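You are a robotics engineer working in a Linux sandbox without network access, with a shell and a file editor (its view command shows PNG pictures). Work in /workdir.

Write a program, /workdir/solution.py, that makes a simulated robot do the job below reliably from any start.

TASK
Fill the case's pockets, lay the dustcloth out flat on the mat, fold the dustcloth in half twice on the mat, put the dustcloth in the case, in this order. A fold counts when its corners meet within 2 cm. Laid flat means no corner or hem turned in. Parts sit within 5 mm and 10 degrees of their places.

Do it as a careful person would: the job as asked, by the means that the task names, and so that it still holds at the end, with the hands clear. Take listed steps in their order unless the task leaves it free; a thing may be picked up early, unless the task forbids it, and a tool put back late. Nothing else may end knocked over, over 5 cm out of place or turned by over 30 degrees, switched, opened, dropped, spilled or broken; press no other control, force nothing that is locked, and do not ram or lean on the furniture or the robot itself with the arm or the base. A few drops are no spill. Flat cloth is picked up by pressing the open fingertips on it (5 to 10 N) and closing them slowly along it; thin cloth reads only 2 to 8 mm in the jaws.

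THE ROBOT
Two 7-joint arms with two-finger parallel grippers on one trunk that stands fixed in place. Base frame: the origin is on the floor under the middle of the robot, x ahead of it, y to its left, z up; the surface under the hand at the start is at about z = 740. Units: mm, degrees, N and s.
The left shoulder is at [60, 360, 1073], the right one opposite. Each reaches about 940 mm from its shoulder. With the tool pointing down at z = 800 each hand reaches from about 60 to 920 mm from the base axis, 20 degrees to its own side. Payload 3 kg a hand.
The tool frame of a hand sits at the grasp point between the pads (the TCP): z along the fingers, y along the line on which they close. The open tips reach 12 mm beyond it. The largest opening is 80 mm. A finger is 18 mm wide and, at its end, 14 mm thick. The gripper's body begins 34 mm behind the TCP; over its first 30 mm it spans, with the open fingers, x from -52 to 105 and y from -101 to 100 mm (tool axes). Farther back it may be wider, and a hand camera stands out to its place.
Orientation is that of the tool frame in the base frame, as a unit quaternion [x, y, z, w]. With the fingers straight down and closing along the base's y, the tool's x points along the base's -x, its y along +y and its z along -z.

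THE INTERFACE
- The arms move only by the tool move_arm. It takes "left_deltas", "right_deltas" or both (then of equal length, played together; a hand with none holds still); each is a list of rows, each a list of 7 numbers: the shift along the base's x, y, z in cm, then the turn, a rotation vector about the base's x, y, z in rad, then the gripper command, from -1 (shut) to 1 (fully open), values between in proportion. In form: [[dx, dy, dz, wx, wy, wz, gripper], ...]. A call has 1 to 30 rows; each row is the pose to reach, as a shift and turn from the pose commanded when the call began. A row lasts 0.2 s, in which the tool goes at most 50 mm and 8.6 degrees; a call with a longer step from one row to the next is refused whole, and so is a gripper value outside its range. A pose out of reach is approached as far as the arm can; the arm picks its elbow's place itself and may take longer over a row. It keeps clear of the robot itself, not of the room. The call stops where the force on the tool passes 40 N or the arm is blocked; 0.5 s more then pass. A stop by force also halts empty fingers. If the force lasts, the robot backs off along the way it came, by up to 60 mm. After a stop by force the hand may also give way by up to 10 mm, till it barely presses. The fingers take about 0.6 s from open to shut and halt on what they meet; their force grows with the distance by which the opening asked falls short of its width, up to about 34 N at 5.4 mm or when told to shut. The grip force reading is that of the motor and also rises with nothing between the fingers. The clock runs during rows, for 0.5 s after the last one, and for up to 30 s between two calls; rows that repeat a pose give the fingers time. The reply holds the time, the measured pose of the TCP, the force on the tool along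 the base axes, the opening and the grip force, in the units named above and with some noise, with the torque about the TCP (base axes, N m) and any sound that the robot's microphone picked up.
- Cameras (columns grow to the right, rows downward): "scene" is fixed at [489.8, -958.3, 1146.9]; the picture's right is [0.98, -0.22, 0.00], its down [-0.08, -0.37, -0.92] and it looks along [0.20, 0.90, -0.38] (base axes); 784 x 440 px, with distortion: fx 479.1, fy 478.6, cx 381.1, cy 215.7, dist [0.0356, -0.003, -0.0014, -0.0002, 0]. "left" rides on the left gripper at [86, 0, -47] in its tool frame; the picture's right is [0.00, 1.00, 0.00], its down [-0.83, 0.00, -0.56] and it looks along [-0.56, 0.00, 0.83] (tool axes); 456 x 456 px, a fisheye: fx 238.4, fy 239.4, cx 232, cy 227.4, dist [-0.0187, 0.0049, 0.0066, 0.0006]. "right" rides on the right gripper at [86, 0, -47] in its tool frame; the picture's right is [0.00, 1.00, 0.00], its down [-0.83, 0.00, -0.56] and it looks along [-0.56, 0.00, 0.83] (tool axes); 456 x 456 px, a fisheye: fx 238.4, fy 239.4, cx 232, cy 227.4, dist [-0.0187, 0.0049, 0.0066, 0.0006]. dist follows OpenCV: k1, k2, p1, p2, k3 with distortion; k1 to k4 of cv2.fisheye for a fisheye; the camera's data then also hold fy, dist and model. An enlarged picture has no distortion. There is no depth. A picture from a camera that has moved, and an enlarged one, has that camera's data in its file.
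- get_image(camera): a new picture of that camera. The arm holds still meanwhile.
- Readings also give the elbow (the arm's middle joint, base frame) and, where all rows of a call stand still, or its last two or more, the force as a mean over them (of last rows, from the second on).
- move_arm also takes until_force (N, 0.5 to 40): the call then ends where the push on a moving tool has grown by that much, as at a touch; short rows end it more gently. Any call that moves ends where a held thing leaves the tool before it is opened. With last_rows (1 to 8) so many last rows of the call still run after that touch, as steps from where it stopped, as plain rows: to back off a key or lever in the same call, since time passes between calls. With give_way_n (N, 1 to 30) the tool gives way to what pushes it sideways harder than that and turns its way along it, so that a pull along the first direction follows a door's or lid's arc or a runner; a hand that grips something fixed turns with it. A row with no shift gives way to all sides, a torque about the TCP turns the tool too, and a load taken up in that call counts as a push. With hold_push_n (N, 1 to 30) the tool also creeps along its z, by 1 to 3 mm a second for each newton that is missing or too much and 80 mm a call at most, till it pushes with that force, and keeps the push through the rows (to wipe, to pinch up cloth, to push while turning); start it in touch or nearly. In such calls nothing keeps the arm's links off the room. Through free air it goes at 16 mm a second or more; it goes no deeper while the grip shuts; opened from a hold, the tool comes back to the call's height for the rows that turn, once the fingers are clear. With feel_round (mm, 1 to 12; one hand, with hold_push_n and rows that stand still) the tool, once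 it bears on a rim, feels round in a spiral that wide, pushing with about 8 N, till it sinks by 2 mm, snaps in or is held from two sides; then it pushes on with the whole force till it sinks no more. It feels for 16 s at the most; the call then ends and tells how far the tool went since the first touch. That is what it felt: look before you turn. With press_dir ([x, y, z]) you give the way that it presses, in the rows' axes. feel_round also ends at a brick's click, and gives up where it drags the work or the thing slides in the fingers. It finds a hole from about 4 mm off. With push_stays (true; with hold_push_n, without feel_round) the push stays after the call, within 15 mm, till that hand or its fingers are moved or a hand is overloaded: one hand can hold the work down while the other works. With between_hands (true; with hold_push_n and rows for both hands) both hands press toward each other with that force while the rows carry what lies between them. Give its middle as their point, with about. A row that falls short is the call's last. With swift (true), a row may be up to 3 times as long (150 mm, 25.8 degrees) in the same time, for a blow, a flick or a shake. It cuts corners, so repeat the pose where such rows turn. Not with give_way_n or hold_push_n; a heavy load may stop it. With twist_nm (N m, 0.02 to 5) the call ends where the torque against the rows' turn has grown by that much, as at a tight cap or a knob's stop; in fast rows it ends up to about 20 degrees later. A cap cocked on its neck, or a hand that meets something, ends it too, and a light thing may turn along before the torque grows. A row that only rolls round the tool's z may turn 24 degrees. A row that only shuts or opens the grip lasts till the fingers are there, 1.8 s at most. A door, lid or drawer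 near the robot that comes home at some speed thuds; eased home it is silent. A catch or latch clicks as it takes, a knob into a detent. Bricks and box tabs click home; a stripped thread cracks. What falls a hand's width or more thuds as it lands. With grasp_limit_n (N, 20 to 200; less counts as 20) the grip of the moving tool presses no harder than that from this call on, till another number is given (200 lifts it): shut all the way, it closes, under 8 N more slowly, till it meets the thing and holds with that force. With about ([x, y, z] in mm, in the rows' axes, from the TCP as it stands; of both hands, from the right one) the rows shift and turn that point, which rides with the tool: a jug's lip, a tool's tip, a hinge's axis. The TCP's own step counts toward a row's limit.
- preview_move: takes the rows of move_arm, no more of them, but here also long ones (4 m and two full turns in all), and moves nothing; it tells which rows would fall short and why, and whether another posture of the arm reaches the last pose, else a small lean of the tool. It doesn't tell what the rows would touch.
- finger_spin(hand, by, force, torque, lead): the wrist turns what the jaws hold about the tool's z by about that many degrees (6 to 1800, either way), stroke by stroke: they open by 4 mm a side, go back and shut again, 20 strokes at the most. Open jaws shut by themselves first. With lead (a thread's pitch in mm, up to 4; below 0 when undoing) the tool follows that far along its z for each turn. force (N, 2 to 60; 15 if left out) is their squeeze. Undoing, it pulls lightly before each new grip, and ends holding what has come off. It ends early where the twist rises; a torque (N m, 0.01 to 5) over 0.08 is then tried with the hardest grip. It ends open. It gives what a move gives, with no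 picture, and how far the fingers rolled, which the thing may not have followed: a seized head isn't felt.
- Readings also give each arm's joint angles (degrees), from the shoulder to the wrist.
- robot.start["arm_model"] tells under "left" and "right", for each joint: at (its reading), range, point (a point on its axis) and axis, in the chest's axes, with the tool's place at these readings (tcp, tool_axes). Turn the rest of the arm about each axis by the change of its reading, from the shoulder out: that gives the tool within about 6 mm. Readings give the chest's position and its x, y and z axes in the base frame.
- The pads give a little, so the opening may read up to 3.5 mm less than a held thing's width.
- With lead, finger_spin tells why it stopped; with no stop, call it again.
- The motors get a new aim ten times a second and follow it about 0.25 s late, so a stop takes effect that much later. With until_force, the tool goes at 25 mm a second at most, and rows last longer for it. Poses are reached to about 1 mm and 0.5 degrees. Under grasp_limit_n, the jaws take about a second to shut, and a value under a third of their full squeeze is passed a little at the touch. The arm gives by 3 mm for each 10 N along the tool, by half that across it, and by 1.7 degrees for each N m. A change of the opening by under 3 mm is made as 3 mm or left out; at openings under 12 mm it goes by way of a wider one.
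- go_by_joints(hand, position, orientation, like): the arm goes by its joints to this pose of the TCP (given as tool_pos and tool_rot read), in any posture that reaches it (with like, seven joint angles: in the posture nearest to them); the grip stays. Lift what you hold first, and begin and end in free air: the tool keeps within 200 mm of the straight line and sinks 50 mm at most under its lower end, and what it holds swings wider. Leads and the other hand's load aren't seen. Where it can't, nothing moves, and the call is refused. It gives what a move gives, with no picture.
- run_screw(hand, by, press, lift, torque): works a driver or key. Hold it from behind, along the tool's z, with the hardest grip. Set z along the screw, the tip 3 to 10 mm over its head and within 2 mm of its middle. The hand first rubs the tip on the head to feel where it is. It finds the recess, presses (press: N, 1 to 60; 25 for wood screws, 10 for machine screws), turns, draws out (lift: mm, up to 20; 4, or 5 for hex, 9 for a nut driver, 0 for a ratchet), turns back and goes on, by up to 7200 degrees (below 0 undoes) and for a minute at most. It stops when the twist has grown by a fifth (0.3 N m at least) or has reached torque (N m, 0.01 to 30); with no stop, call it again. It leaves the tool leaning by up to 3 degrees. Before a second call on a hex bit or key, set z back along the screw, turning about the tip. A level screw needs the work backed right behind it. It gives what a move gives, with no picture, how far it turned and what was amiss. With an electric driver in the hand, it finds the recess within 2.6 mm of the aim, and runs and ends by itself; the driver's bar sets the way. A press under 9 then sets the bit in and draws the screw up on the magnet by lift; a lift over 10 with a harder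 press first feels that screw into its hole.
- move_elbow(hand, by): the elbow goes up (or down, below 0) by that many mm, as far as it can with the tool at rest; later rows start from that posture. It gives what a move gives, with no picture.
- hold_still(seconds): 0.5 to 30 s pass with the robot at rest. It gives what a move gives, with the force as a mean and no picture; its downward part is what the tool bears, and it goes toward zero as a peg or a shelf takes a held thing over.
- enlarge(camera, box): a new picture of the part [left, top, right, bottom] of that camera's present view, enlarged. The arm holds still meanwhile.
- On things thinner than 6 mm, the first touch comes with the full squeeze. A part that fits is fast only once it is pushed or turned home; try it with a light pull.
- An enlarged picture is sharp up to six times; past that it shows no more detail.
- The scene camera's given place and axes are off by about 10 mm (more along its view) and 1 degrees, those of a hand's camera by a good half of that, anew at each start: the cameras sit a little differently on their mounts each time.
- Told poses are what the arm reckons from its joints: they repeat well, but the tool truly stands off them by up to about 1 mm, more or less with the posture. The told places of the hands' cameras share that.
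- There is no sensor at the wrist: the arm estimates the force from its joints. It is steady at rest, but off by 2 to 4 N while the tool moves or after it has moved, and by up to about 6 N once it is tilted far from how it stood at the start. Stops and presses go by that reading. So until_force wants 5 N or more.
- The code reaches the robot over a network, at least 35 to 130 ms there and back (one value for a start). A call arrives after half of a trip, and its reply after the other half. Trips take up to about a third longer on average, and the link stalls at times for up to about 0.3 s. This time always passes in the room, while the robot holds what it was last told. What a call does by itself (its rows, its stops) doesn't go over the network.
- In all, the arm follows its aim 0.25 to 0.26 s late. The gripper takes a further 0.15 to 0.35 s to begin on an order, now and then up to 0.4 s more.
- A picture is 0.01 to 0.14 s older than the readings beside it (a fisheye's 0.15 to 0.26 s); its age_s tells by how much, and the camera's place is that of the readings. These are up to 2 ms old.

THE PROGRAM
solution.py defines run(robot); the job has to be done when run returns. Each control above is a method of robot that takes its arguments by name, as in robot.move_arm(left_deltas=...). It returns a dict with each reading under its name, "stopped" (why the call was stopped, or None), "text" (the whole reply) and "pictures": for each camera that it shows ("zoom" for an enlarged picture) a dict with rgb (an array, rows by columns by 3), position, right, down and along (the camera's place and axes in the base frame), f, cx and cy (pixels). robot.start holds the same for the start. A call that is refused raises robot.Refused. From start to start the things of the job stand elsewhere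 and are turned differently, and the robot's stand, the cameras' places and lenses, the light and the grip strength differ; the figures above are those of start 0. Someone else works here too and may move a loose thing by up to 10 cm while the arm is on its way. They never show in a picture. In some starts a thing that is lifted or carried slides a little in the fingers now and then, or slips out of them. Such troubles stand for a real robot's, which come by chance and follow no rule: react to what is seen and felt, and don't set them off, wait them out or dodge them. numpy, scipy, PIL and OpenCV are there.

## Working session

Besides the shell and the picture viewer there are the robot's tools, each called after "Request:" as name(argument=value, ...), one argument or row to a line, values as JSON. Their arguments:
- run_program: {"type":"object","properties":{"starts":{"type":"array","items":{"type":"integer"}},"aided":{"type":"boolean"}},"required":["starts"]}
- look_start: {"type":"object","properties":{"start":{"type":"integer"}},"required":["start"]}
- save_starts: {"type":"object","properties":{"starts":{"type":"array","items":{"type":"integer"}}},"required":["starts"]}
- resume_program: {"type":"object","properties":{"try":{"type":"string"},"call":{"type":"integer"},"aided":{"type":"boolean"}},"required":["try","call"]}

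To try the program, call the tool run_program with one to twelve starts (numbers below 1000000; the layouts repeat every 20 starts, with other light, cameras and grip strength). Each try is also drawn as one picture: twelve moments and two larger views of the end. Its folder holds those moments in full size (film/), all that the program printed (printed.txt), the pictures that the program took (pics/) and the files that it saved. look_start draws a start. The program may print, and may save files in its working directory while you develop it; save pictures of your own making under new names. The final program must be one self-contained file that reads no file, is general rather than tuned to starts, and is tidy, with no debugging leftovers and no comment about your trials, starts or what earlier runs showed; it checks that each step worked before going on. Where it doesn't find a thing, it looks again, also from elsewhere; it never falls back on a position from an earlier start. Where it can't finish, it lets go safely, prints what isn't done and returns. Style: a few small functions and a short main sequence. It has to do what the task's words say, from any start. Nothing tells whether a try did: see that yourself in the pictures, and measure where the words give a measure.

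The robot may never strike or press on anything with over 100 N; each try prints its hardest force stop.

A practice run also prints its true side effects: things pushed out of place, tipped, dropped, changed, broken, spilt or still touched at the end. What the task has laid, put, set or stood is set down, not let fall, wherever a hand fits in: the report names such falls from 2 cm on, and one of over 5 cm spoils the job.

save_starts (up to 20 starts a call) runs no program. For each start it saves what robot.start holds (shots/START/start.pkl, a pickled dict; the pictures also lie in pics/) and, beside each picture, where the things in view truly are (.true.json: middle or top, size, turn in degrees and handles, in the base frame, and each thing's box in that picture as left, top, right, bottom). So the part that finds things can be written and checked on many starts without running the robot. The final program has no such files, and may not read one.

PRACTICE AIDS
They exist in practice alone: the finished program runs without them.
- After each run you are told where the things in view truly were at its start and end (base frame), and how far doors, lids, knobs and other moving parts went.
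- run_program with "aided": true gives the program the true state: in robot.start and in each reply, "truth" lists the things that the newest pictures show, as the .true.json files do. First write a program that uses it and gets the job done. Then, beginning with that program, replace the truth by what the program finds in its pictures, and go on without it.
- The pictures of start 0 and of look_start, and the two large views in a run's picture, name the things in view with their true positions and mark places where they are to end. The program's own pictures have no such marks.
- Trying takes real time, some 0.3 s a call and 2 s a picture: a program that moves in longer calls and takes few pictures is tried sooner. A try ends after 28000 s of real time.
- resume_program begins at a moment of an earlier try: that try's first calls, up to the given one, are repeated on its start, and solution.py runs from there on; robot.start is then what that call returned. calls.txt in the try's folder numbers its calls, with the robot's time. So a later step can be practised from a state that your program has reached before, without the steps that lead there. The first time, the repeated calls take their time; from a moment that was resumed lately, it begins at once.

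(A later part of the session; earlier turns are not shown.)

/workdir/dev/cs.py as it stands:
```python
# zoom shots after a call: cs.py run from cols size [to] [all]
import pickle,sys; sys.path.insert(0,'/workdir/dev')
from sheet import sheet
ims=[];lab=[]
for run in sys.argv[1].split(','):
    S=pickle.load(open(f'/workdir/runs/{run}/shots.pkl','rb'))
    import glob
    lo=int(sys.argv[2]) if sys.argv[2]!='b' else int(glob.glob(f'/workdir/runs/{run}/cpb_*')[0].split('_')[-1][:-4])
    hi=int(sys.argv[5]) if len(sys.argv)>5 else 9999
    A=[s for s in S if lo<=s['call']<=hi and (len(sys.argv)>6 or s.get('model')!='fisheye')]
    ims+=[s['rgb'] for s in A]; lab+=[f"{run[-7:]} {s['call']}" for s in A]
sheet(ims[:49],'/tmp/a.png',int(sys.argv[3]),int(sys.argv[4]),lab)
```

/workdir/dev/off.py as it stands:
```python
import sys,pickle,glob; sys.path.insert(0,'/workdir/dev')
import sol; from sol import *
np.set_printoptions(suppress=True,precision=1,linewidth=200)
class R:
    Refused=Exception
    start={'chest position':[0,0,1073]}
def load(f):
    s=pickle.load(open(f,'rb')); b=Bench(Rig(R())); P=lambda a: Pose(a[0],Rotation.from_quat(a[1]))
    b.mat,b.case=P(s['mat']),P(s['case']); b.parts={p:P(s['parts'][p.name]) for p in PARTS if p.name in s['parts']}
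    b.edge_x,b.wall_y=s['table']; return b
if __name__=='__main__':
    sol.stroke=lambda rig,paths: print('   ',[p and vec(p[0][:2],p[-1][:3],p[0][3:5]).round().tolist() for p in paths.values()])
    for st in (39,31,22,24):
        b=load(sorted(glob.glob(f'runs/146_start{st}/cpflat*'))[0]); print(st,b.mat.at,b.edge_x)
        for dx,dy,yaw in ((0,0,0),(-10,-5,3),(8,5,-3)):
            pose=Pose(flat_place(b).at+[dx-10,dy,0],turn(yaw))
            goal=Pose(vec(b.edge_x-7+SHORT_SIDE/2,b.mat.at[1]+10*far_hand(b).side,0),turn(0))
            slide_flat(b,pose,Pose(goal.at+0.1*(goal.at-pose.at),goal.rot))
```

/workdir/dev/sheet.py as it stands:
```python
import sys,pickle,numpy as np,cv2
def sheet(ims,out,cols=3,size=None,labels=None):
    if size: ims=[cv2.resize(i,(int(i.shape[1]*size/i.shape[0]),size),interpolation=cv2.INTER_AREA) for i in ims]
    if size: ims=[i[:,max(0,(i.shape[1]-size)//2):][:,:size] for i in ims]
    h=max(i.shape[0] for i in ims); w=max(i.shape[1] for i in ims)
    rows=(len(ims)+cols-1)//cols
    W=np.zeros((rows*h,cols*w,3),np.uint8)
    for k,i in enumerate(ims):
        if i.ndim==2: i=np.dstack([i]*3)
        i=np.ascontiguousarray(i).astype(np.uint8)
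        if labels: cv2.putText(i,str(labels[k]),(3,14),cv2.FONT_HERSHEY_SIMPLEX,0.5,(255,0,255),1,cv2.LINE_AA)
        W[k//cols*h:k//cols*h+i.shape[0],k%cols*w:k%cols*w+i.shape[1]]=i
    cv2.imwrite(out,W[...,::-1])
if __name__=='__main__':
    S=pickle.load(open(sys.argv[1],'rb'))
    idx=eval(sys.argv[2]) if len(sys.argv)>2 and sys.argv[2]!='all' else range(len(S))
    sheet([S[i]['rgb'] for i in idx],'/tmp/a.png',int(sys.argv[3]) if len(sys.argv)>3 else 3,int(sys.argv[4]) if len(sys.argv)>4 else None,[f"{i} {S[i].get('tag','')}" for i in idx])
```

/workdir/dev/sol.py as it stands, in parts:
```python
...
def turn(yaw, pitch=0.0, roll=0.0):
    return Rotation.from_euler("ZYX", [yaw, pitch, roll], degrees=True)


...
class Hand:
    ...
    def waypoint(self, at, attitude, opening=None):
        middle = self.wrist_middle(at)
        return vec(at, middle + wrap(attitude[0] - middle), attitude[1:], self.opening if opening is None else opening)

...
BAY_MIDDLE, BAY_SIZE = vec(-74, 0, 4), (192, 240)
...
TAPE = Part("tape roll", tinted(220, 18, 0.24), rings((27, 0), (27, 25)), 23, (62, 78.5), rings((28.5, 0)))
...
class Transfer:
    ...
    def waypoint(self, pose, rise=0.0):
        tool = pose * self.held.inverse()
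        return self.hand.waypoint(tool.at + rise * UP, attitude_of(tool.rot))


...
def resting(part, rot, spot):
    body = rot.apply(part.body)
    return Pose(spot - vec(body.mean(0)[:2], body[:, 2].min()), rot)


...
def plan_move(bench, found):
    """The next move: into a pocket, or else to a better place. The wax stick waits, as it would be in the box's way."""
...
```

```bash
cd /workdir && grep -v "^\[[0-9]* t[0-9.]*\] \(elbow\)" runs/146_start32/log.txt | head -120 | cut -c1-210
```

```text
   [elbow] 18 [298.1, 424.1, 1286.9] [-22.3, 35.3, 22.1, 90.4, -0.9, 56.9, -93.2]
   [elbow] 19 [298.1, 424.1, 1286.9] [-22.3, 35.3, 22.1, 90.4, -0.9, 56.9, -93.2]
   [elbow] 26 [302.0, 434.1, 1279.1] [-24.7, 37.3, 24.3, 87.7, -19.7, 54.5, -146.5]
   [elbow] 27 [302.0, 434.1, 1279.1] [-24.8, 37.2, 24.3, 87.7, -19.7, 54.5, -146.5]
[37 t36.6] mounts [ 1.7 -0.3  3.  -6.   2.2 -4.9] [-1.7  1.2 -6.9  7.9  4.2 -1.3]
[41 t46.9] table [745.  52. 742.] 530.5 625.5
[42 t48.5] CHECKPOINT cpa 42
[47 t59.3] find thread lock bottle 6 1.3 [636.4 -38.1 742. ] 105.0 True
[47 t59.3] find grease pot 30 0.6 [727.5 168.7 742. ] 165.0 True
[47 t59.3] find bit box 12 0.6 [755.3 -12.7 742. ] 119.5 True
[47 t59.3] find wax stick 6 1.0 [774.3 -89.9 742. ] 175.0 True
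[47 t59.3] find tape roll 5 0.4 [849.5  39.5 742. ] -95.0 True
[47 t59.3] find short screwdriver 3 1.0 [633.    9.4 756.3] 108.4 False
[47 t59.3] plan thread lock bottle True right [636.4 -38.1 788.  -30.   20.   -0.   80. ] [ 898.2 -300.5  818.   -16.    20.    -0.    80. ]
[50 t64.2] find thread lock bottle 6 0.0 [636.2 -38.3 742. ] 154.2 True
[50 t64.2] take thread lock bottle [636.2 -38.3 742. ] [637.0, -39.0, 782.0] [636.2 -38.3 788.   49.2  20.   -0.   80. ]
[54 t73.1] gripped 24.8 25.9 [-0.4 -0.2 -0.1] [ 0.1  1.7 -0.4]
[58 t78.8] pocket thread lock bottle 3 0.0 [ 894.6 -297.6  786. ] -0.7 expected [ 898.2 -300.5  786. ]
[62 t84.8] insert thread lock bottle depth 13.1 [0. 0. 0.] [ 0.1 -0.5  0.9] [-1.1  1.5 -0.5] [ 894.2 -297.4  817.9  -15.8   20.2   -0.2    0. ]
[66 t90.2] find thread lock bottle 3 0.1 [ 893.7 -298.7  772. ] 170.0 True
[66 t90.2] seated? thread lock bottle [-0.9 -1.2  0. ] ([894.0, -299.0, 812.0], 0)
[69 t95.0] find grease pot 45 0.8 [727.1 168.5 742. ] -155.0 True
[69 t95.0] find bit box 14 0.5 [755.3 -12.7 742. ] 120.1 True
[69 t95.0] find wax stick 6 0.8 [774.6 -90.  742. ] 175.0 True
[69 t95.0] find tape roll 5 0.4 [849.4  39.5 742. ] -105.0 True
[69 t95.0] find short screwdriver 4 1.0 [632.3   8.6 756.3] 108.4 False
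[69 t95.0] plan grease pot True right [727.1 168.5 775.   25.   30.    0.   37.9] [ 889.9 -224.5  805.   -31.    30.    -0.    37.9]
[72 t102.0] find grease pot 15 0.1 [727.1 166.4 742. ] -155.0 True
[72 t102.0] take grease pot [727.1 166.4 742. ] [727.0, 166.0, 763.0] [727.1 166.4 775.   25.   30.   -0.   37.9]
[76 t109.7] gripped 44.2 46.0 [ 0.3  0.1 -0.8] [-1.6 -0.4 -0.1]
[79 t114.2] pocket grease pot 3 0.1 [ 888.2 -225.   772. ] -0.1 expected [ 889.9 -224.5  786. ]
[83 t120.1] insert grease pot depth 13.0 [0. 0. 0.] [-0.4 -0.4  1. ] [-1.9  0.  -1.5] [ 888.5 -225.2  804.2  -31.3   29.9   -0.1    0. ]
[87 t125.5] find grease pot 5 0.0 [ 887.3 -224.9  772. ] -96.6 True
[87 t125.5] seated? grease pot [-0.9  0.1  0. ] ([888.0, -225.0, 793.0], 0)
[90 t130.2] find bit box 10 0.5 [755.4 -12.4 742. ] 119.2 True
[90 t130.2] find wax stick 6 1.0 [774.3 -90.  742. ] 175.0 True
[90 t130.2] find tape roll 6 0.4 [849.6  39.6 742. ] -105.0 True
[90 t130.2] find short screwdriver 3 1.0 [635.    9.7 756.3] 97.1 False
[90 t130.2] plan bit box True right [755.4 -12.4 767.  -60.8  20.   -0.   58. ] [ 810.5 -380.2  797.    -1.    20.    -0.    58. ]
[93 t135.4] find bit box 3 0.2 [753.8 -12.9 742. ] 120.7 True
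[93 t135.4] take bit box [753.8 -12.9 742. ] [755.0, -14.0, 756.0] [753.8 -12.9 767.  -59.3  20.   -0.   58. ]
[97 t142.2] gripped 69.7 70.0 [0.2 0.3 0.3] [-1.4  2.2  0. ]
[100 t147.0] pocket bit box 3 0.2 [ 813.8 -381.9  786. ] -0.1 expected [ 810.5 -380.2  786. ]
[104 t152.8] insert bit box depth 9.8 [0. 0. 0.] [-0.1  0.1 -0.4] [-0.8  0.4 -1.3] [ 813.7 -381.9  801.9   -0.1   19.7    0.1    0. ]
[108 t158.2] find bit box 3 0.1 [ 814.4 -380.8  772. ] 179.6 True
[108 t158.2] seated? bit box [0.5 1.1 0. ] ([815.0, -381.0, 786.0], 0)
[111 t163.0] find wax stick 6 0.9 [773.9 -90.  742. ] -165.0 True
[111 t163.0] find tape roll 7 0.4 [849.1  39.3 742. ] -95.0 True
[111 t163.0] find short screwdriver 3 0.9 [634.6   9.3 756.3] 63.4 False
[111 t163.0] plan wax stick True right [773.9 -90.  792.   -0.   20.   -0.   80. ] [ 814.  -304.4  822.   -45.1   20.    -0.    80. ]
[114 t166.8] find wax stick 6 0.1 [773.5 -88.2 742. ] 175.0 True
[114 t166.8] take wax stick [773.5 -88.2 742. ] [774.0, -89.0, 773.0] [773.5 -88.2 792.   10.   20.   -0.   80. ]
[118 t172.6] gripped 19.7 20.9 [-0.5  0.1  0. ] [-2.8  0.8 -0.8]
   [stop] 119 stopped in row 9 (right hand): the held thing left the tool; the comma [0.3, -0.4, -2.3] [-1.4, -0.2, 0.5]
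[119 t175.0] mishap stopped in row 9 (right hand): the held thing left the tool; the commanded pose is now the measured one
[123 t181.8] find wax stick 6 1.0 [ 776.7 -173.   752.5] 63.4 False
[123 t181.8] find tape roll 7 0.4 [849.3  39.3 742. ] -100.0 True
[123 t181.8] find short screwdriver 3 1.0 [631.6   8.7 756.3] 97.1 False
[123 t181.8] plan short screwdriver True right [612.9  82.4 762.  -75.8  35.   -0.   42.9] [ 889.9 -385.8  827.  -115.1  -55.     0.    42.9]
[126 t187.6] pocket short screwdriver 3 0.0 [ 891.7 -379.6  786. ] -2.7 expected [ 892.3 -380.6  786. ]
[129 t193.4] find short screwdriver 3 0.6 [632.4   9.4 756.3] 129.8 False
[129 t193.4] take short screwdriver [632.4   9.4 756.3] [621.0, 51.0, 756.0] [611.9  82.6 762.  -74.4  35.    0.   42.9]
[133 t201.0] gripped 32.0 33.0 [ 0.2 -1.1  0.2] [0.  0.9 0.3]
[137 t209.2] insert short screwdriver depth -1.3 [0. 0. 0.] [-0.1 -0.2 36.3] [-1.3  1.1  0.1] [ 889.2 -384.9  825.9 -115.1  -55.1    0.1    0. ]
[139 t211.2] insert short screwdriver depth -1.1 [ 1.5 -0.7  0. ] [ 1.6 -0.6 36.1] [-3.1  0.3 -0.4] [ 889.2 -384.9  825.9 -115.1  -55.1    0.1    0. ]
[141 t213.4] insert short screwdriver depth -1.3 [-1.5  0.7  0. ] [-1.3  0.9 36.3] [-1.7 -0.2  0. ] [ 889.2 -384.9  825.9 -115.1  -55.1    0.1    0. ]
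[143 t216.6] insert short screwdriver depth 34.4 [-0.7 -1.5  0. ] [-0.7 -2.2  0.6] [-0.6 -2.4  2.5] [ 889.2 -384.9  825.9 -115.1  -55.1    0.1    0. ]
[147 t225.6] find short screwdriver 3 0.5 [ 892.1 -379.1  751. ] -112.8 True
[147 t225.6] seated? short screwdriver [0.4 0.4 0. ] ([893.0, -380.0, 794.0], 0)
[150 t230.4] find wax stick 6 1.0 [ 777.1 -173.4  752.5] 45.0 False
[150 t230.4] find tape roll 6 0.5 [849.3  39.5 742. ] -95.0 True
[150 t230.4] plan wax stick False right [ 804.6 -131.7  765.8 -123.5   -0.    15.    45. ] [676.5 -14.9 765.8 -20.   -0.   15.   45. ]
[153 t240.9] find wax stick 6 0.8 [ 775.9 -170.5  752.5] 45.0 False
[153 t240.9] take wax stick [ 775.9 -170.5  752.5] [794.0, -147.0, 752.0] [ 805.  -129.8  765.8 -125.6   -0.    15.    45. ]
[157 t252.1] gripped 18.4 20.9 [0.3 0.4 0.4] [1.  0.6 1.5]
[165 t266.3] find wax stick 6 1.3 [724.6 -32.7 752.5] 166.4 False
[165 t266.3] find tape roll 5 0.4 [849.2  39.6 742. ] -95.0 True
[165 t266.3] plan wax stick True right [677.5 -15.8 762.  -19.7  35.   -0.   32.9] [ 805.2 -298.6  822.  -210.1  -55.    -0.    32.9]
[168 t269.9] find wax stick 6 0.8 [723.9 -33.3 752.5] 126.9 False
[168 t269.9] take wax stick [723.9 -33.3 752.5] [696.0, -23.0, 752.0] [677.  -16.  762.  -20.2  35.   -0.   32.9]
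[172 t276.9] gripped 19.4 21.0 [0.9 0.5 0.6] [-2.2  1.4 -0.7]
[176 t285.7] pocket wax stick 3 0.2 [ 814.8 -302.9  786. ] -5.0 expected [ 813.4 -303.4  786. ]
[180 t293.3] insert wax stick depth 13.2 [0. 0. 0.] [-0.2 -0.3  0.8] [-2.3  0.4  0.9] [ 806.1 -297.8  821.3 -210.2  -54.8   -0.1    0. ]
[186 t307.5] find wax stick 3 0.0 [ 814.7 -302.8  772. ] 165.0 True
[186 t307.5] seated? wax stick [-0.1  0.   0. ] ([815.0, -303.0, 803.0], 0)
[190 t313.9] find tape roll 5 0.4 [849.3  39.5 742. ] -105.0 True
[190 t313.9] plan tape roll False left [849.3  39.5 765.    0.   30.   -0.   80. ] [685. -18. 765. -15.  30.  -0.  80.]
[197 t332.5] find tape roll 3 0.2 [848.7  38.9 742. ] 150.2 True
[197 t332.5] mishap the tape roll is not where it seemed
[205 t351.8] find tape roll 6 0.4 [849.2  39.1 742. ] -105.0 True
[205 t351.8] plan tape roll False right [849.2  39.1 767.   30.   40.    0.   80. ] [685. -18. 767.  15.  40.   0.  80.]
[208 t356.9] find tape roll 3 0.1 [848.5  38.4 742. ] 120.0 True
[208 t356.9] take tape roll [848.5  38.4 742. ] [849.0, 38.0, 754.0] [848.5  38.4 767.   15.   40.   -0.   80. ]
[213 t365.2] gripped 52.0 53.8 [-0.5  1.   0. ] [-0.8  0.2 -0.7]
[219 t373.9] find tape roll 4 0.5 [684.3 -17.3 742. ] 129.9 True
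[219 t373.9] plan tape roll True right [684.3 -17.3 765.    9.9  20.   -0.   65.8] [ 815.  -230.4  795.   -15.1   20.    -0.    65.8]
[222 t380.4] find tape roll 2 0.1 [684.7 -18.5 742. ] 159.9 True
[222 t380.4] take tape roll [684.7 -18.5 742. ] [685.0, -19.0, 754.0] [684.7 -18.5 765.    9.9  20.    0.   65.8]
[226 t390.4] gripped 52.4 54.0 [-0.5 -0.7 -0.7] [-0.5  2.2  0.5]
   [stop] 227 stopped in row 8 (right hand): the held thing left the tool; the comma [0.3, 0.3, -1.1] [-1.7, 2.0, -0.7]
[227 t392.9] mishap stopped in row 8 (right hand): the held thing left the tool; the commanded pose is now the measured one
[231 t399.9] find tape roll 3 1.0 [ 710.9 -250.   744. ] 170.0 True
[231 t399.9] plan tape roll True right [ 710.9 -250.   767.    20.    20.    -0.    76. ] [ 815.  -230.4  795.   -15.1   20.    -0.    76. ]
[234 t404.8] find tape roll 4 4.4 [ 713.  -235.8  744. ] -100.8 True
[234 t404.8] mishap the tape roll is not where it seemed
[238 t411.4] find tape roll 4 0.8 [ 711.  -250.7  744. ] 179.8 True
[238 t411.4] plan tape roll True right [ 711.  -250.7  767.    14.8   20.    -0.    76. ] [ 815.  -230.4  795.   -15.1   20.     0.    76. ]
[241 t416.4] find tape roll 4 4.4 [ 713.  -236.6  744. ] -100.9 True
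[241 t416.4] mishap the tape roll is not where it seemed
[245 t423.6] find tape roll 2 1.0 [ 711.  -250.6  744. ] 169.7 True
[245 t423.6] plan tape roll True right [ 711.  -250.6  767.    19.7   20.    -0.    76. ] [ 815.  -230.4  795.   -15.1   20.    -0.    76. ]
[248 t429.3] find tape roll 4 4.4 [ 713.1 -236.2  744. ] -109.0 True
[248 t429.3] mishap the tape roll is not where it seemed
[252 t436.0] find tape roll 5 0.8 [ 711.4 -250.8  744. ] 170.0 True
[252 t436.0] plan tape roll True right [ 711.4 -250.8  767.    20.    20.    -0.    76. ] [ 815.  -230.4  795.   -15.1   20.    -0.    76. ]
[255 t441.2] find tape roll 4 4.5 [ 713.3 -236.5  744. ] -109.0 True
[255 t441.2] mishap the tape roll is not where it seemed
[259 t447.9] find tape roll 3 0.9 [ 710.7 -251.1  744. ] 179.8 True
[259 t447.9] plan tape roll True right [ 710.7 -251.1  767.    14.8   20.    -0.    76. ] [ 815.  -230.4  795.   -15.1   20.    -0.    76. ]
[262 t452.8] find tape roll 4 4.4 [ 713.3 -236.3  744. ] -109.0 True
```

```bash
cd /workdir && cat dev/src/40_parts.py
```

```text
# ---------------------------------------------------------------- planning the parts' moves

@dataclass
class Transfer:
    """How a hand takes a part and where it lets go: held is the part's pose in the tool frame, play the open jaws' room."""
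    part: Part
    hand: Hand
    held: Pose
    play: float
    target: Pose = None
    fills: bool = False

    @cached_property
    def width(self):
        return np.ptp(self.held(self.part.body)[:, 1])

    @property
    def holds(self):
        return self.hand.opening == 0 and self.width - 8 < self.hand.reading("width") < self.width + 3

    def opening(self, play):
        return min(self.width + play, FULL_OPENING)

    def waypoint(self, pose, rise=0.0):
        tool = pose * self.held.inverse()
        return self.hand.waypoint(tool.at + rise * UP, attitude_of(tool.rot))


def grips(part, pose, anywhere):
    """The tool poses from which the part can be gripped where it stands or lies: at its usual place, or else anywhere."""
    if is_upright(pose):
        at = pose((part.grip_height + 2 * anywhere) * UP)
        return [Pose(at + shift * heading(pose.yaw + way), tool_turn((pose.yaw + way, lean, 0)))
                for lean in (20, 30, 10, 0, 40) + (-15, -30) * anywhere for way in range(0, 360, 15 if part.is_round else 90)
                for shift in ((0, 24, -24) if anywhere and part is BOX and way % 180 else (0,))]
    ends = np.ptp(part.shape[:, 2]) * vec(0.15, 0.5, 0.85) + part.shape[:, 2].min()
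    spots = pose(np.outer(vec(part.grip_height, ends if anywhere else []), UP))
    spots[:, 2] = np.maximum(spots[:, 2] + 3, pose(part.body)[:, 2].min() + 20)
    return [Pose(at + abs(roll) / 4 * UP, tool_turn((bearing(pose.rot.apply(-UP)) + way, lean, roll))) for at in spots
            for lean in (50, 35, 20, 0, -20) for way in (0, 180) for roll in ((0, 15, -15, 28, -28) if lean < 50 else (0,))]


def seat_depth(part):
    return 35 if part is DRIVER else POCKET_DEPTH


def seat(bench, part, yaw=0):
    return bench.pocket(part) * Pose(-seat_depth(part) * UP, turn(yaw))


def plan_transfer(bench, hand, part, pose, targets, may_drop=0.0):
    """The handiest way to take the part to one of the target poses without touching anything else, or None."""
    def strain(tool):
        facing, lean, roll = attitude_of(tool.rot)
        return abs(wrap(facing - bearing(tool.at - hand.shoulder) - 15 * hand.side)) / 3 + abs(lean - 20) + 5 * abs(roll)

    def possible(tool, opening, slack):
        return (hand.reaches(tool.at, attitude_of(tool.rot), stretch)
                and bench.overlap(heights, tool(hand_points(opening))) <= slack)

    for margin, slack, stretch, play in (15, 0, 0, 22), (15, may_drop, 0, 22), (6, may_drop, 10, 22), (3, may_drop, 14, 9):
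        heights = bench.heights(margin, without=part)
        for grip in sorted(grips(part, pose, margin < 6 and not may_drop), key=strain):
            transfer = Transfer(part, hand, grip.inverse() * pose, play)
            if possible(grip, transfer.opening(play), 0):
                for transfer.target in sorted(targets, key=lambda target: strain(target * transfer.held.inverse())):
                    if possible(transfer.target * transfer.held.inverse(), transfer.opening(12), slack):
                        return transfer
    return None


def plan_filling(bench, part, pose=None):
    step = 5 if part is DRIVER else 15 if part.is_round else 180
    transfer = plan_transfer(bench, bench.rig.right, part, pose or bench.parts[part],
                             [seat(bench, part, yaw) for yaw in range(0, 360, step)], 8)
    if transfer:
        transfer.fills = True
    return transfer


def resting(part, rot, spot):
    body = rot.apply(part.body)
    return Pose(spot - vec(body.mean(0)[:2], body[:, 2].min()), rot)


def plan_shift(bench, part):
    """A move of the part to an open spot on the mat: if possible so that it can go to its pocket from there, or else
    so that it lies better to hand."""
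    def crowding(spot):
        nearest = min([norm(other.at - spot) for other in bench.parts.values() if other is not pose], default=140)
        return norm(spot - bench.mat([-50, -60, 0])) + 4 * max(140 - nearest, 0)

    pose, heights = bench.parts[part], bench.heights(24, without=part)
    turned = [] if is_upright(pose) else [turn(way - bearing(pose.rot.apply(-UP))) * pose.rot for way in (-45, -20, -70, -110)]
    upright = [turn(yaw) for yaw in range(0, 360, 15) if part.is_round or abs(wrap(yaw, 180)) < 35]
    for rots in [turned] if part is DRIVER else [upright, turned]:
        for spot in sorted(bench.mat(lattice(range(-120, 61, 30), range(-160, 150, 30), [0])), key=crowding)[:12]:
            targets = [resting(part, rot, spot) for rot in rots]
            targets = [target for target in targets if bench.overlap(heights, target(part.body)) < 2]
            for hand in bench.rig.hands[::-1] if targets else ():
                transfer = plan_transfer(bench, hand, part, pose, targets)
                if transfer:
                    return transfer
    return None


def plan_move(bench, found):
    """The next move: into a pocket, or else to a better place. The wax stick waits, as it would be in the box's way."""
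    due = [part for part in found if part is not WAX or BOX not in found]
    handy = [part for part in due if bench.floor(bench.parts[part].at) < bench.foam_z]
    for part in handy:
        if transfer := plan_filling(bench, part):
            return transfer
    for part in sorted(found, key=lambda part: (bench.shifts.count(part), part in handy)):
        if bench.shifts.count(part) < (4 if part in due else 1) and (transfer := plan_shift(bench, part)):
            return transfer
    return None


# ---------------------------------------------------------------- filling the pockets

PROBES = np.vstack([0 * UP, 1.7 * heading(vec(90, -90, 0, 180)), 3 * heading(np.arange(45, 360, 45)), 4.8 * heading(np.arange(0, 360, 45))])


def over(hand, point, attitude):
    """The waypoint that has the camera straight above a point."""
    attitude = attitude[0], max(attitude[1], 10), 0
    return hand.waypoint(point + 150 * UP - tool_turn(attitude).apply(LENS), attitude)


def surroundings(points, margin=14):
    return np.vstack([points + margin * way for way in COMPASS[::9]])


def locate_parts(bench, parts):
    """Looks for the parts on the mat, and from further places, the case among them, as long as any is missing."""
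    missing, hand = list(parts), bench.rig.right
    spots = [bench.mat([-40, 0, 0]), bench.mat([-110, 130, 0]), bench.case([30, 40, 40]),
             *bench.mat([[-110, -130, 0], [60, 130, 0], [60, -130, 0]]), bench.case([0, -140, 0])]
    for spot in spots:
        view = survey(bench, hand, spot)
        for part in list(missing):
            pose = find_part(view, part, bench.floor)
            if pose and view.clear(pose(part.body)).all():
                bench.parts[part] = pose
                missing.remove(part)
        if not missing:
            break
    for part in missing:
        bench.parts.pop(part, None)


def locate_case(bench, attitude=(-10, 12, 0), load=NO_LOAD, without=None):
    hand = bench.rig.right
    bench.travel(hand, hand.gazing(bench.case.at + [60, 0, 0], 380, attitude), load, without)
    bench.place_case(find_case(hand.look()) or bench.case)


def locate_pocket(bench, part, attitude, load=NO_LOAD):
    """Looks straight down into the part's pocket and puts the case's known place right by it."""
    hand, without = bench.rig.right, part if len(load) else None
    for _ in range(3):
        expected = bench.pocket(part)
        bench.travel(hand, over(hand, expected.at, attitude), load, without)
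        pocket = find_pocket(hand.look(surroundings(expected(part.pocket), 20)), part, expected)
        if pocket:
            bench.place_case(pocket * Pose(-vec(part.pocket_at, CASE_SIZE[2]), turn(0)))
            if norm(pocket.at - expected.at) < 8:
                return
        else:
            locate_case(bench, attitude, load, without)
    raise Mishap(f"the pocket for the {part.name} was not found")


def is_seated(bench, part):
    """Looks whether the part is in its pocket, and if it seems not to be, whether the case has moved."""
    hand = bench.rig.right
    for again in False, True:
        if again:
            locate_case(bench)
        place = seat(bench, part)
        bench.travel(hand, over(hand, bench.pocket(part).at + 20 * UP, (-10, 25)))
        pose = find_part(hand.look(surroundings(place(part.body))), part, lambda _, z=place.at[2]: z, place.at, seated=True)
        say("seated?", part.name, pose and pose.at - place.at, truth(part.name) and (truth(part.name)["centre"], truth(part.name)["tilt"]))
        if pose and norm(pose.at - place.at) < 4.5:
            bench.parts[part] = pose
            return True
    return False


def look_closely(bench, transfer):
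    """Finds the part from straight above. Gives the transfer as planned anew for that pose."""
    part, hand = transfer.part, transfer.hand
    pose = bench.parts[part]
    middle = pose(part.shape.mean(0))
    bench.travel(hand, over(hand, middle, transfer.waypoint(pose)[3:6]))
    seen = find_part(hand.look(surroundings(pose(part.body))), part, bench.floor, middle)
    if seen and norm((seen(part.shape.mean(0)) - middle)[:2]) < 14:
        bench.parts[part] = seen
        anew = plan_filling(bench, part) if transfer.fills else None
        anew = anew or plan_shift(bench, part)
        if anew and anew.hand is hand:
            return anew
    raise Mishap(f"the {part.name} is not where it seemed")


def take(bench, transfer):
    hand, part, pose = transfer.hand, transfer.part, bench.parts[transfer.part]
    grip = transfer.waypoint(pose)
    say("take", part.name, pose.at, truth(part.name) and truth(part.name)["centre"], grip)
    bench.travel(hand, vec(grip[:6], transfer.opening(transfer.play)))
    if not (hand.go(grip[:3], grip[3:6], until_force=12) and hand.go(grip[:3], grip[3:6])):
        raise Mishap(f"the fingers met something at the {part.name}")
    bench.rig.play({hand: [hand.toward(opening=0)] * 3})
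    transfer.held = hand.pose.inverse() * pose
    transfer.held.at[1] -= transfer.held(part.shape.mean(0))[1]
    say("gripped", hand.reading("width"), transfer.width, hand.pose.at - grip[:3], hand.reading("contact_force"))
    if not transfer.holds:
        raise Slip(f"the {part.name} is not in the hand")


def let_go(hand, opening):
    hand.rig.move({hand: [hand.toward(opening=opening)] * 3 + [hand.toward(hand.pose.at + 45 * UP, opening=opening)]}, speed=20)


def set_down(bench, transfer, target):
    hand, part, goal = transfer.hand, transfer.part, transfer.waypoint(target, -1)
    bench.travel(hand, goal, transfer.held(part.body), without=part)
    hand.go(goal[:3], goal[3:6], until_force=6)
    let_go(hand, transfer.opening(12))
    bench.parts[part] = target


def insert(bench, transfer):
    """Lowers the held part into its pocket and lets go. If it meets the rim, it is lifted and tried a little to the side."""
    hand, part = transfer.hand, transfer.part
    yaw, load = transfer.target.yaw - bench.case.yaw, transfer.held(part.body)
    if part is not DRIVER:
        locate_pocket(bench, part, transfer.waypoint(transfer.target)[3:6], load)
    place = seat(bench, part, yaw)
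    above, goal = transfer.waypoint(place, seat_depth(part) + 5), transfer.waypoint(place)
    hull = (place * transfer.held.inverse())(hand_points(transfer.opening(12)))
    goal[2] += np.clip(bench.overlap(bench.heights(6, part), hull), 0, 8)
    bench.travel(hand, raised(above, 18), load, without=part)
    if not hand.go(above[:3], above[3:6], until_force=10):
        raise Mishap(f"the {part.name} met something over its pocket")
    for offset in turn(goal[3]).apply(PROBES):
        bench.rig.move({hand: [hand.toward(vec(hand.pose.at[:2], above[2])), hand.toward(above[:3] + offset, above[3:6])]})
        if not transfer.holds:
            raise Slip(f"the {part.name} is not in the hand")
        hand.go(goal[:3] + offset, goal[3:6], until_force=8)
        say("insert", part.name, "depth", bench.foam_z - (hand.pose * transfer.held).at[2], offset, hand.pose.at - goal[:3], hand.reading("contact_force"), goal)
        if bench.foam_z - (hand.pose * transfer.held).at[2] > 4:
            let_go(hand, transfer.opening(12))
            bench.parts[part] = place
            return
    raise Mishap(f"the {part.name} would not go in")


def free_hand(bench, transfer):
    """After a mishap: stands a part that is still held back where it was, and lifts the open hand."""
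    hand = transfer.hand
    with suppress(Mishap):
        if transfer.holds:
            set_down(bench, transfer, bench.parts[transfer.part])
            return
    with suppress(Mishap):
        let_go(hand, max(hand.opening, transfer.opening(transfer.play)))


def move_part(bench, transfer):
    """Carries a transfer out; whether the part has come to rest in its pocket remains to be seen."""
    rig, part = bench.rig, transfer.part
    say("plan", part.name, transfer.fills, transfer.hand.name, transfer.waypoint(bench.parts[part]), transfer.waypoint(transfer.target))
    try:
        if transfer.fills and part is DRIVER:
            locate_pocket(bench, part, (-10, 25))
        if transfer.hand is rig.left:
            bench.travel(rig.right, parking(rig.right))
        transfer = look_closely(bench, transfer)
        take(bench, transfer)
        if transfer.fills:
            insert(bench, transfer)
        else:
            bench.shifts.append(part)
            set_down(bench, transfer, transfer.target)
    except Mishap as mishap:
        say("mishap", mishap)
        free_hand(bench, transfer)
    if transfer.hand is rig.left:
        bench.travel(rig.left, parking(rig.left))


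def nudge(bench, part):
    """Sets the shut fingertips on a part that cannot be gripped, and drags it toward the middle of the mat or of the bay."""
    hand, pose, heights = bench.rig.right, bench.parts[part], bench.heights(4, without=part)
    top = vec(pose(part.shape).mean(0)[:2], pose(part.body)[:, 2].max())
    goal = bench.case(BAY_MIDDLE) if bench.floor(top) > bench.mat.at[2] else bench.mat([-50, 0, 0])
    for lean, facing, swerve in product((0, 12, 25, -15), (0, -45, 45, -90, -135, 180), (0, 45, -45)):
        way = 40 * heading(bearing(goal - top) + swerve)
        path = [standing(hand, top + share * way, (facing, lean, 0), 0) for share in (0, 0.5, 1)]
        if all(hand.reaches(w[:3], w[3:6], 14) and bench.overlap(heights, hull_at(w)) <= 0 for w in path):
            say("nudge", part.name, top, way, facing, lean)
            bench.travel(hand, raised(path[0], 10))
            hand.go(path[0][:3] - 5 * UP, until_force=6)
            bench.rig.move({hand: [hand.toward(hand.pose.at + way + z * UP) for z in (-1.5, 30)]}, speed=6)
            return


def fill_pockets(bench):
    def by_pocket(part):
        return part in bench.parts and norm((bench.parts[part].at - bench.pocket(part).at)[:2]) < 12

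    bench.travel(bench.rig.left, parking(bench.rig.left))
    loose = list(PARTS)
    for _ in range(32):
        with suppress(Mishap):
            loose = [part for part in loose if not (by_pocket(part) and is_seated(bench, part))]
            if not loose:
                return
            locate_parts(bench, loose)
            loose = [part for part in loose if not (by_pocket(part) and is_seated(bench, part))]
            found = [part for part in loose if part in bench.parts]
            if transfer := plan_move(bench, found):
                move_part(bench, transfer)
            elif found:
                nudge(bench, min(found, key=bench.shifts.count))
    raise Trouble("not in its pocket: " + ", ".join(part.name for part in loose))
```

```bash
cd /workdir && cat dev/src/20_things.py; python3 dev/cs.py 146_start32 228 4 400 246 all
```

```text
# ---------------------------------------------------------------- the things and how they look

TABLE_Z = 740.0
MAT_SIZE, MAT_THICKNESS = (360, 420), 2.0
CASE_SIZE, POCKET_DEPTH = (350, 250, 46), 14.0
BAY_MIDDLE, BAY_SIZE = vec(-74, 0, 4), (192, 240)


def tinted(middle, spread, least_saturation):
    """A test for a hue; a strictness above 1 asks for more saturation."""
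    return lambda hue, saturation, value, strictness=1: (
        (np.abs(wrap(hue - middle)) < spread) & (saturation > least_saturation * strictness))


def white(hue, saturation, value, strictness=1):
    return (saturation < 0.22) & (value > 0.5 + 0.8 * strictness)


table_green = tinted(130, 45, 0.11)
case_blue = tinted(212, 25, 0.2)
pocket_yellow = tinted(44, 24, 0.3)
STRICTNESS = 1, 1.35, 1.8


@dataclass(eq=False)
class Part:
    """A part as it stands in its pocket, from the middle of its foot: shape has the colour, rest has not."""
    name: str
    colour: object
    shape: np.ndarray
    grip_height: float
    pocket_at: tuple
    pocket: np.ndarray
    rest: np.ndarray = None

    @property
    def body(self):
        return self.shape if self.rest is None else np.vstack([self.shape, self.rest])

    @property
    def is_round(self):
        return len(self.pocket) > 8


BOTTLE = Part("thread lock bottle", tinted(0, 13, 0.3), rings((13, 0), (13, 48)), 46,
              (143, 12), rings((14.5, 0)), rings((6, 58), (2, 80)))
POT = Part("grease pot", white, rings((23, 32), (23, 41), (22, 42)), 33, (137, 85), rings((24.5, 0)), rings((21.5, 0)))
DRIVER = Part("short screwdriver", tinted(133, 25, 0.27),
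              turn(30).apply(rings((11, 35), (16.5, 43), (16.5, 82), (11, 90), sides=6)), 76,
              (140.5, -70), rings((4, 0)), rings((1, 0), (2.7, 5)))
WAX = Part("wax stick", tinted(21, 11, 0.35), rings((10.5, 0), (10.5, 61), (9.5, 62)), 50, (62, 6), rings((12, 0)))
BOX = Part("bit box", tinted(49, 16, 0.28), np.vstack([block(34, 67, 26), block(31, 70, 26), block(31, 67, 28)]), 25,
           (62, -71.5), block(37, 73, 0))
TAPE = Part("tape roll", tinted(220, 18, 0.24), rings((27, 0), (27, 25)), 23, (62, 78.5), rings((28.5, 0)))
PARTS = BOTTLE, POT, BOX, WAX, TAPE, DRIVER
COMPASS = heading(np.arange(0, 360, 10))


def blobs(mask, least=20):
    outlines, _ = cv2.findContours(cv2.morphologyEx(mask.astype(np.uint8), cv2.MORPH_OPEN, disc(1)),
                                   cv2.RETR_EXTERNAL, cv2.CHAIN_APPROX_NONE)
    return [outline[:, 0] for outline in outlines if cv2.contourArea(outline) > least]


def reach_gaps(view, points, outline, level):
    """By how much the points' silhouette reaches beyond an outline on that level, in each compass direction."""
    return (view.cast(points, level) @ COMPASS.T).max(0) - (outline @ COMPASS.T).max(0)


def fit_silhouette(view, shape, guess, outline_px):
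    """Slides and turns a shape about the vertical till its silhouette fits an outline. Gives its pose and the misfit."""
    middle = guess(shape.mean(0))
    outline = view.on_level(outline_px, middle[2])
    start = (outline.min(0) + outline.max(0)) / 2

    def moved(x):
        return Pose(start + vec(x[:2], 0), turn(x[2])) * Pose(guess.at - middle, guess.rot)

    def gaps(x):
        return reach_gaps(view, moved(x)(shape), outline, middle[2]) + x[3]

    fit = np.zeros(4)
    for scale in (3, 0.6):
        fit = least_squares(lambda x: vec(gaps(x), x[2] / 60, 3 * x[3]), fit, loss="cauchy", f_scale=scale,
                            x_scale=[1, 1, 3, 1], max_nfev=25).x
    return moved(fit), np.abs(gaps(fit)).mean() + abs(fit[3]) / 3


def stances(part, z, long_way, seated):
    """The poses in which a part may rest on a level, given the bearing of its silhouette's long side."""
    rots = [turn(long_way + 90)] if seated or part is not DRIVER else []
    if not seated:
        rots += [turn(long_way + way, 90) for way in {POT: (0, 90, 180, 270), BOX: (), TAPE: ()}.get(part, (0,))]
    return [Pose((z - rot.apply(part.body)[:, 2].min()) * UP, rot) for rot in rots]


def is_upright(pose):
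    return pose.rot.apply(UP)[2] > 0.7


def tip_first(view, part, pose):
    """The pose of a lying part, turned end for end if its bright tip shows at the other end."""
    middle, tip = part.shape.mean(0), part.rest.mean(0)
    other = pose * Pose(2 * middle, turn(0, 0, 180))
    line = np.linspace(0.75 * tip + 0.25 * middle, tip, 12)[None]
    return max(pose, other, key=lambda p: view.sample(p(line)).min(-1).mean())


def is_lettered(view, outline):
    inside = view.rgb[..., 0][grown(filled_hull(view.rgb.shape, outline), -len(outline) / 50)]
    return len(inside) > 0 and np.percentile(inside, 4) < 0.65 * np.median(inside)


def find_part(view, part, floor, near=None, seated=False):
    """The pose of the part that best fits a blob of its colour, or None. floor gives the level under a point."""
    colours, fits = view.colours(), []
    for strictness in STRICTNESS:
        for outline in blobs(part.colour(*colours, strictness)):
            z = floor(view.on_level(outline, TABLE_Z + CASE_SIZE[2] + 10).mean(0))
            middle, sides, angle = cv2.minAreaRect(np.float32(view.on_level(outline, z + 20)[:, :2]))
            may_be_pocket = part is BOX and z > TABLE_Z + 10 and not is_lettered(view, outline)
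            if 15 < min(sides) and max(sides) < 130 and (near is None or norm(near[:2] - middle) < 40) and not may_be_pocket:
                for stance in stances(part, z, angle + 90 * (sides[1] > sides[0]), seated):
                    shape = part.body if part is POT and not is_upright(stance) else part.shape
                    pose, misfit = fit_silhouette(view, shape, stance, outline)
                    fits.append((misfit + 0.5 * (not is_upright(pose) and part is not DRIVER), pose))
    misfit, pose = min(fits, key=lambda fit: fit[0], default=(np.inf, None))
    say("find", part.name, len(fits), misfit, pose and pose.at, pose and pose.yaw, pose and is_upright(pose))
    if misfit > 2.2:
        return None
    return tip_first(view, part, pose) if part in (BOTTLE, DRIVER) and not is_upright(pose) else pose


def find_pocket(view, part, expected):
    """The pose of the part's empty pocket, if the view shows it near the expected one."""
    hue, saturation, value = view.colours()
    yellow_rim = Pose(expected.at - (part is POT) * POCKET_DEPTH * UP, expected.rot)
    fits = [fit_silhouette(view, part.pocket, yellow_rim, outline) for strictness in STRICTNESS
            for outline in blobs(pocket_yellow(hue, saturation, value, strictness) | (part is DRIVER) & (value < 0.5))
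            if norm(view.on_level(outline, expected.at[2]).mean(0) - expected.at) < 20]
    pose, misfit = min(fits, key=lambda fit: fit[1], default=(None, np.inf))
    say("pocket", part.name, len(fits), misfit, pose and pose.at, pose and pose.yaw, "expected", expected.at)
    if misfit > 1.2:
        return None
    return Pose(vec(pose.at[:2], expected.at[2]), expected.rot if part.is_round else pose.rot)


def match_pattern(plan, evidence, pattern, yaws):
    """The pose on a plan that best lays a pattern over the evidence, both being lists of signed images, and its score."""
    best = -np.inf, None
    for yaw in yaws:
        patch = Plan(vec(0, 0, 0), 300, 300, plan.cell)
        score = sum(cv2.filter2D(np.float32(image), -1, np.float32(kernel / np.abs(kernel).sum()), borderType=cv2.BORDER_CONSTANT)
                    for image, kernel in zip(evidence, pattern(patch, turn(yaw))))
        _, top, _, px = cv2.minMaxLoc(score)
        best = max(best, (top / len(evidence), Pose(plan.world(px), turn(yaw))), key=lambda item: item[0])
    return best[::-1]


def signed(view, plan, colour):
    """+1 where the plan has the colour, -1 where it has not, 0 where it isn't seen."""
    return (2.0 * colour(*view.colours(plan)) - 1) * view.clear(plan.points)


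def with_rim(mask, width):
    return grown(mask, -1) * 1.0 - (grown(mask, width) & ~grown(mask, 1))


def find_mat(view):
    def pattern(patch, rot):
        inside = patch.footprint(rot.apply(block(*MAT_SIZE, 0)))
        return [-with_rim(inside, 6) * ~grown(inside, -10)]

    plan = Plan(vec(760, 0, TABLE_Z + MAT_THICKNESS), 420, 700, 3)
    pose, score = match_pattern(plan, [signed(view, plan, table_green)], pattern, np.arange(-20, 21, 2))
    return pose if score > 0.45 else None


def find_case(view):
    """The case's pose, with the origin in the middle of its underside."""
    def pattern(patch, rot):
        pockets = np.any([patch.footprint(rot.apply(part.pocket + vec(part.pocket_at, 0))) for part in PARTS], 0)
        outside = patch.footprint(rot.apply(block(*CASE_SIZE)))
        bay = patch.footprint(rot.apply(block(*BAY_SIZE, 0) + BAY_MIDDLE))
        return with_rim(pockets, 4), with_rim(bay, 8) * ~grown(bay, -10), -with_rim(outside, 5) * ~grown(outside, -6)

    plan = Plan(vec(760, -100, TABLE_Z + CASE_SIZE[2]), 420, 700, 2.5)
    evidence = [signed(view, plan, colour) for colour in (pocket_yellow, case_blue, table_green)]
    pose, score = match_pattern(plan, evidence, pattern, np.arange(-40, 41, 4))
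    pose, score = match_pattern(plan, evidence, pattern, pose.yaw + np.arange(-3, 4))
    return Pose(pose.at - CASE_SIZE[2] * UP, pose.rot) if score > 0.35 else None


def find_table_end(view, start, way):
    """How far the green table top goes on from a point in a compass direction, or None."""
    steps = np.arange(0, 400, 0.5)
    band = start + steps[:, None, None] * heading(way) + np.arange(-150, 150, 4)[:, None] * heading(way + 90)
    rgb = view.sample(band) / view.grey
    green = np.median(rgb[..., 1] - rgb[..., 0], 1)
    level = np.maximum.accumulate(green)
    beyond = steps[(green < level / 2) & (level > 0.08)]
    return beyond[0] if len(beyond) else None
```

View /tmp/a.png

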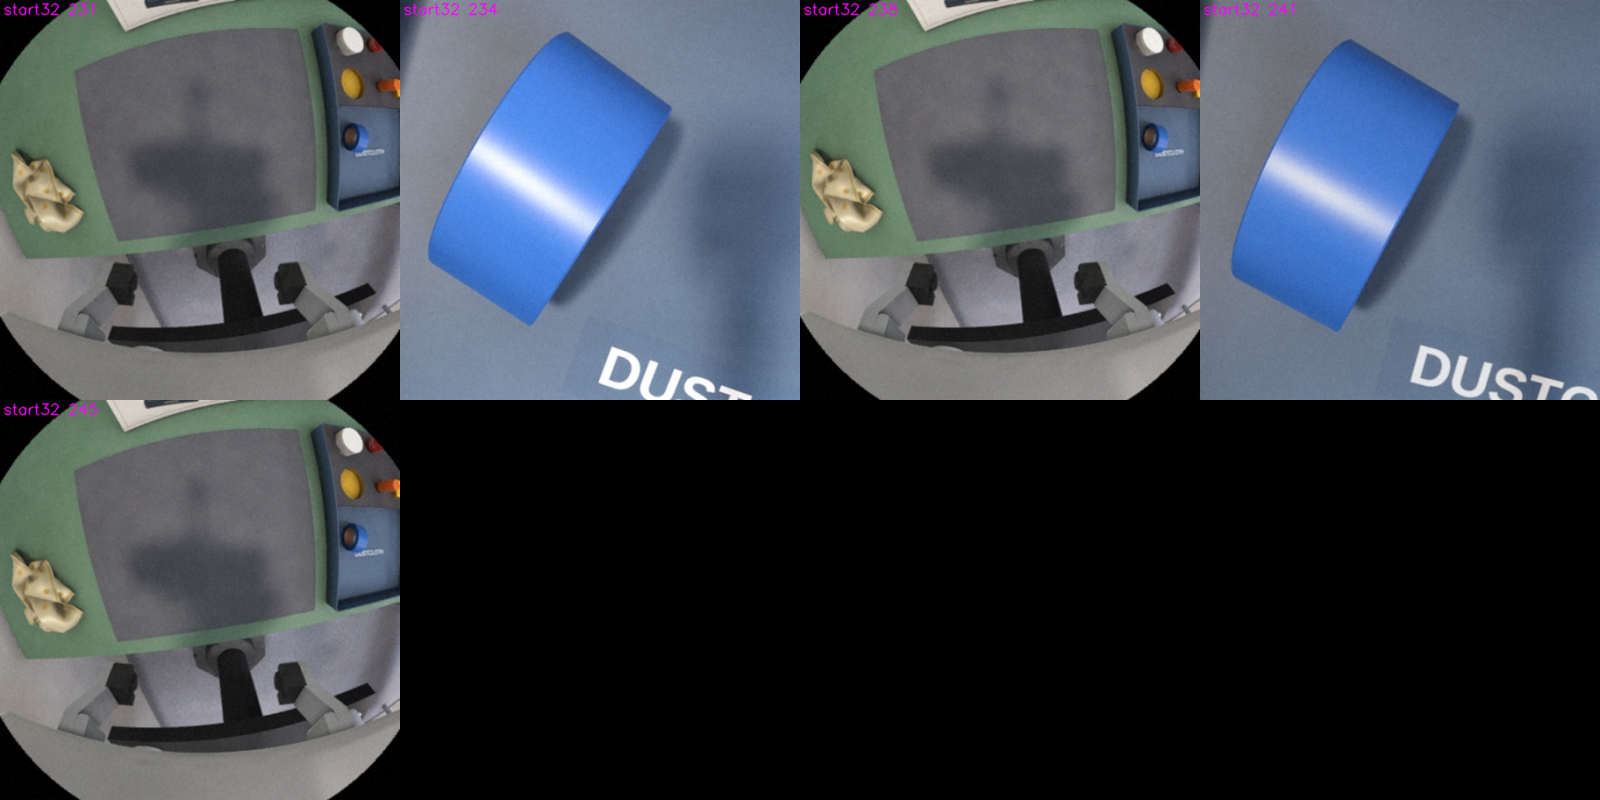

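```bash
cd /workdir && cat > dev/tape.py <<'EOF'
from off import *
import time
b=load('runs/146_start39/cpb_188.pkl'); rng=np.random.default_rng(0)
for i in range(10):
    spot=b.case(BAY_MIDDLE+[rng.uniform(-50,60),rng.uniform(-70,85),0]) if i%2 else b.mat([rng.uniform(-120,100),rng.uniform(-170,50),0])
    yaw=rng.uniform(0,360); b.parts[TAPE]=resting(TAPE,turn(yaw,90),spot); b.shifts=[]; t=time.time(); out=[]
    for k in range(3):
        tr=plan_move(b,[TAPE])
        if not tr: out.append('STUCK'); break
        out.append((tr.fills,tr.hand.name,tr.waypoint(b.parts[TAPE])[2:6].round().tolist(),tr.waypoint(tr.target)[2:6].round().tolist()))
        if tr.fills: break
        b.parts[TAPE]=tr.target; b.shifts.append(TAPE)
    print(spot.round(),round(yaw),out,round(time.time()-t))
EOF
timeout 200 python3 dev/tape.py
```

```text
[ 765. -161.  742.] 15 [(False, 'right', [772.0, 15.0, 20.0, -0.0], [772.0, -250.0, 20.0, -0.0]), (True, 'right', [772.0, -70.0, 50.0, -0.0], [795.0, -270.0, -40.0, -0.0])] 13
[ 629. -355.  744.] 329 [(True, 'right', [774.0, -211.0, 50.0, -0.0], [795.0, -270.0, -40.0, 0.0])] 0
[758. -60. 742.] 196 [(False, 'right', [772.0, 16.0, 20.0, 0.0], [772.0, -20.0, 20.0, 0.0]), (True, 'right', [772.0, -20.0, 50.0, 0.0], [795.0, -270.0, -40.0, 0.0])] 23
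[ 730. -355.  744.] 1 [(False, 'right', [774.0, 1.0, 20.0, 0.0], [772.0, -250.0, 20.0, -0.0]), (True, 'right', [772.0, -70.0, 50.0, -0.0], [795.0, -270.0, -40.0, 0.0])] 11
[ 814. -213.  742.] 263 [(False, 'right', [772.0, -277.0, -0.0, -0.0], [772.0, -20.0, -0.0, -0.0]), (True, 'right', [772.0, -20.0, 50.0, 0.0], [795.0, -270.0, -40.0, 0.0])] 11
[ 647. -347.  744.] 195 [(False, 'right', [781.0, 15.0, -0.0, 28.0], [779.0, -20.0, -0.0, 28.0]), (True, 'right', [772.0, -20.0, 50.0, -0.0], [795.0, -270.0, -40.0, 0.0])] 11
[ 691. -127.  742.] 10 [(False, 'right', [772.0, 10.0, 20.0, -0.0], [772.0, -250.0, 20.0, -0.0]), (True, 'right', [772.0, -70.0, 50.0, 0.0], [795.0, -270.0, -40.0, 0.0])] 26
[ 641. -377.  744.] 233 [(False, 'right', [781.0, -127.0, -0.0, -28.0], [779.0, -250.0, -0.0, -28.0]), (True, 'right', [772.0, -70.0, 50.0, -0.0], [795.0, -270.0, -40.0, 0.0])] 8
[ 760. -136.  742.] 359 [(False, 'right', [772.0, -1.0, 20.0, 0.0], [772.0, -250.0, 20.0, -0.0]), (True, 'right', [772.0, -70.0, 50.0, -0.0], [795.0, -270.0, -40.0, -0.0])] 24
[ 735. -375.  744.] 234 [(False, 'right', [781.0, -126.0, -20.0, 28.0], [779.0, -250.0, -20.0, 28.0]), (True, 'right', [772.0, -70.0, 50.0, -0.0], [795.0, -270.0, -40.0, -0.0])] 5
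```

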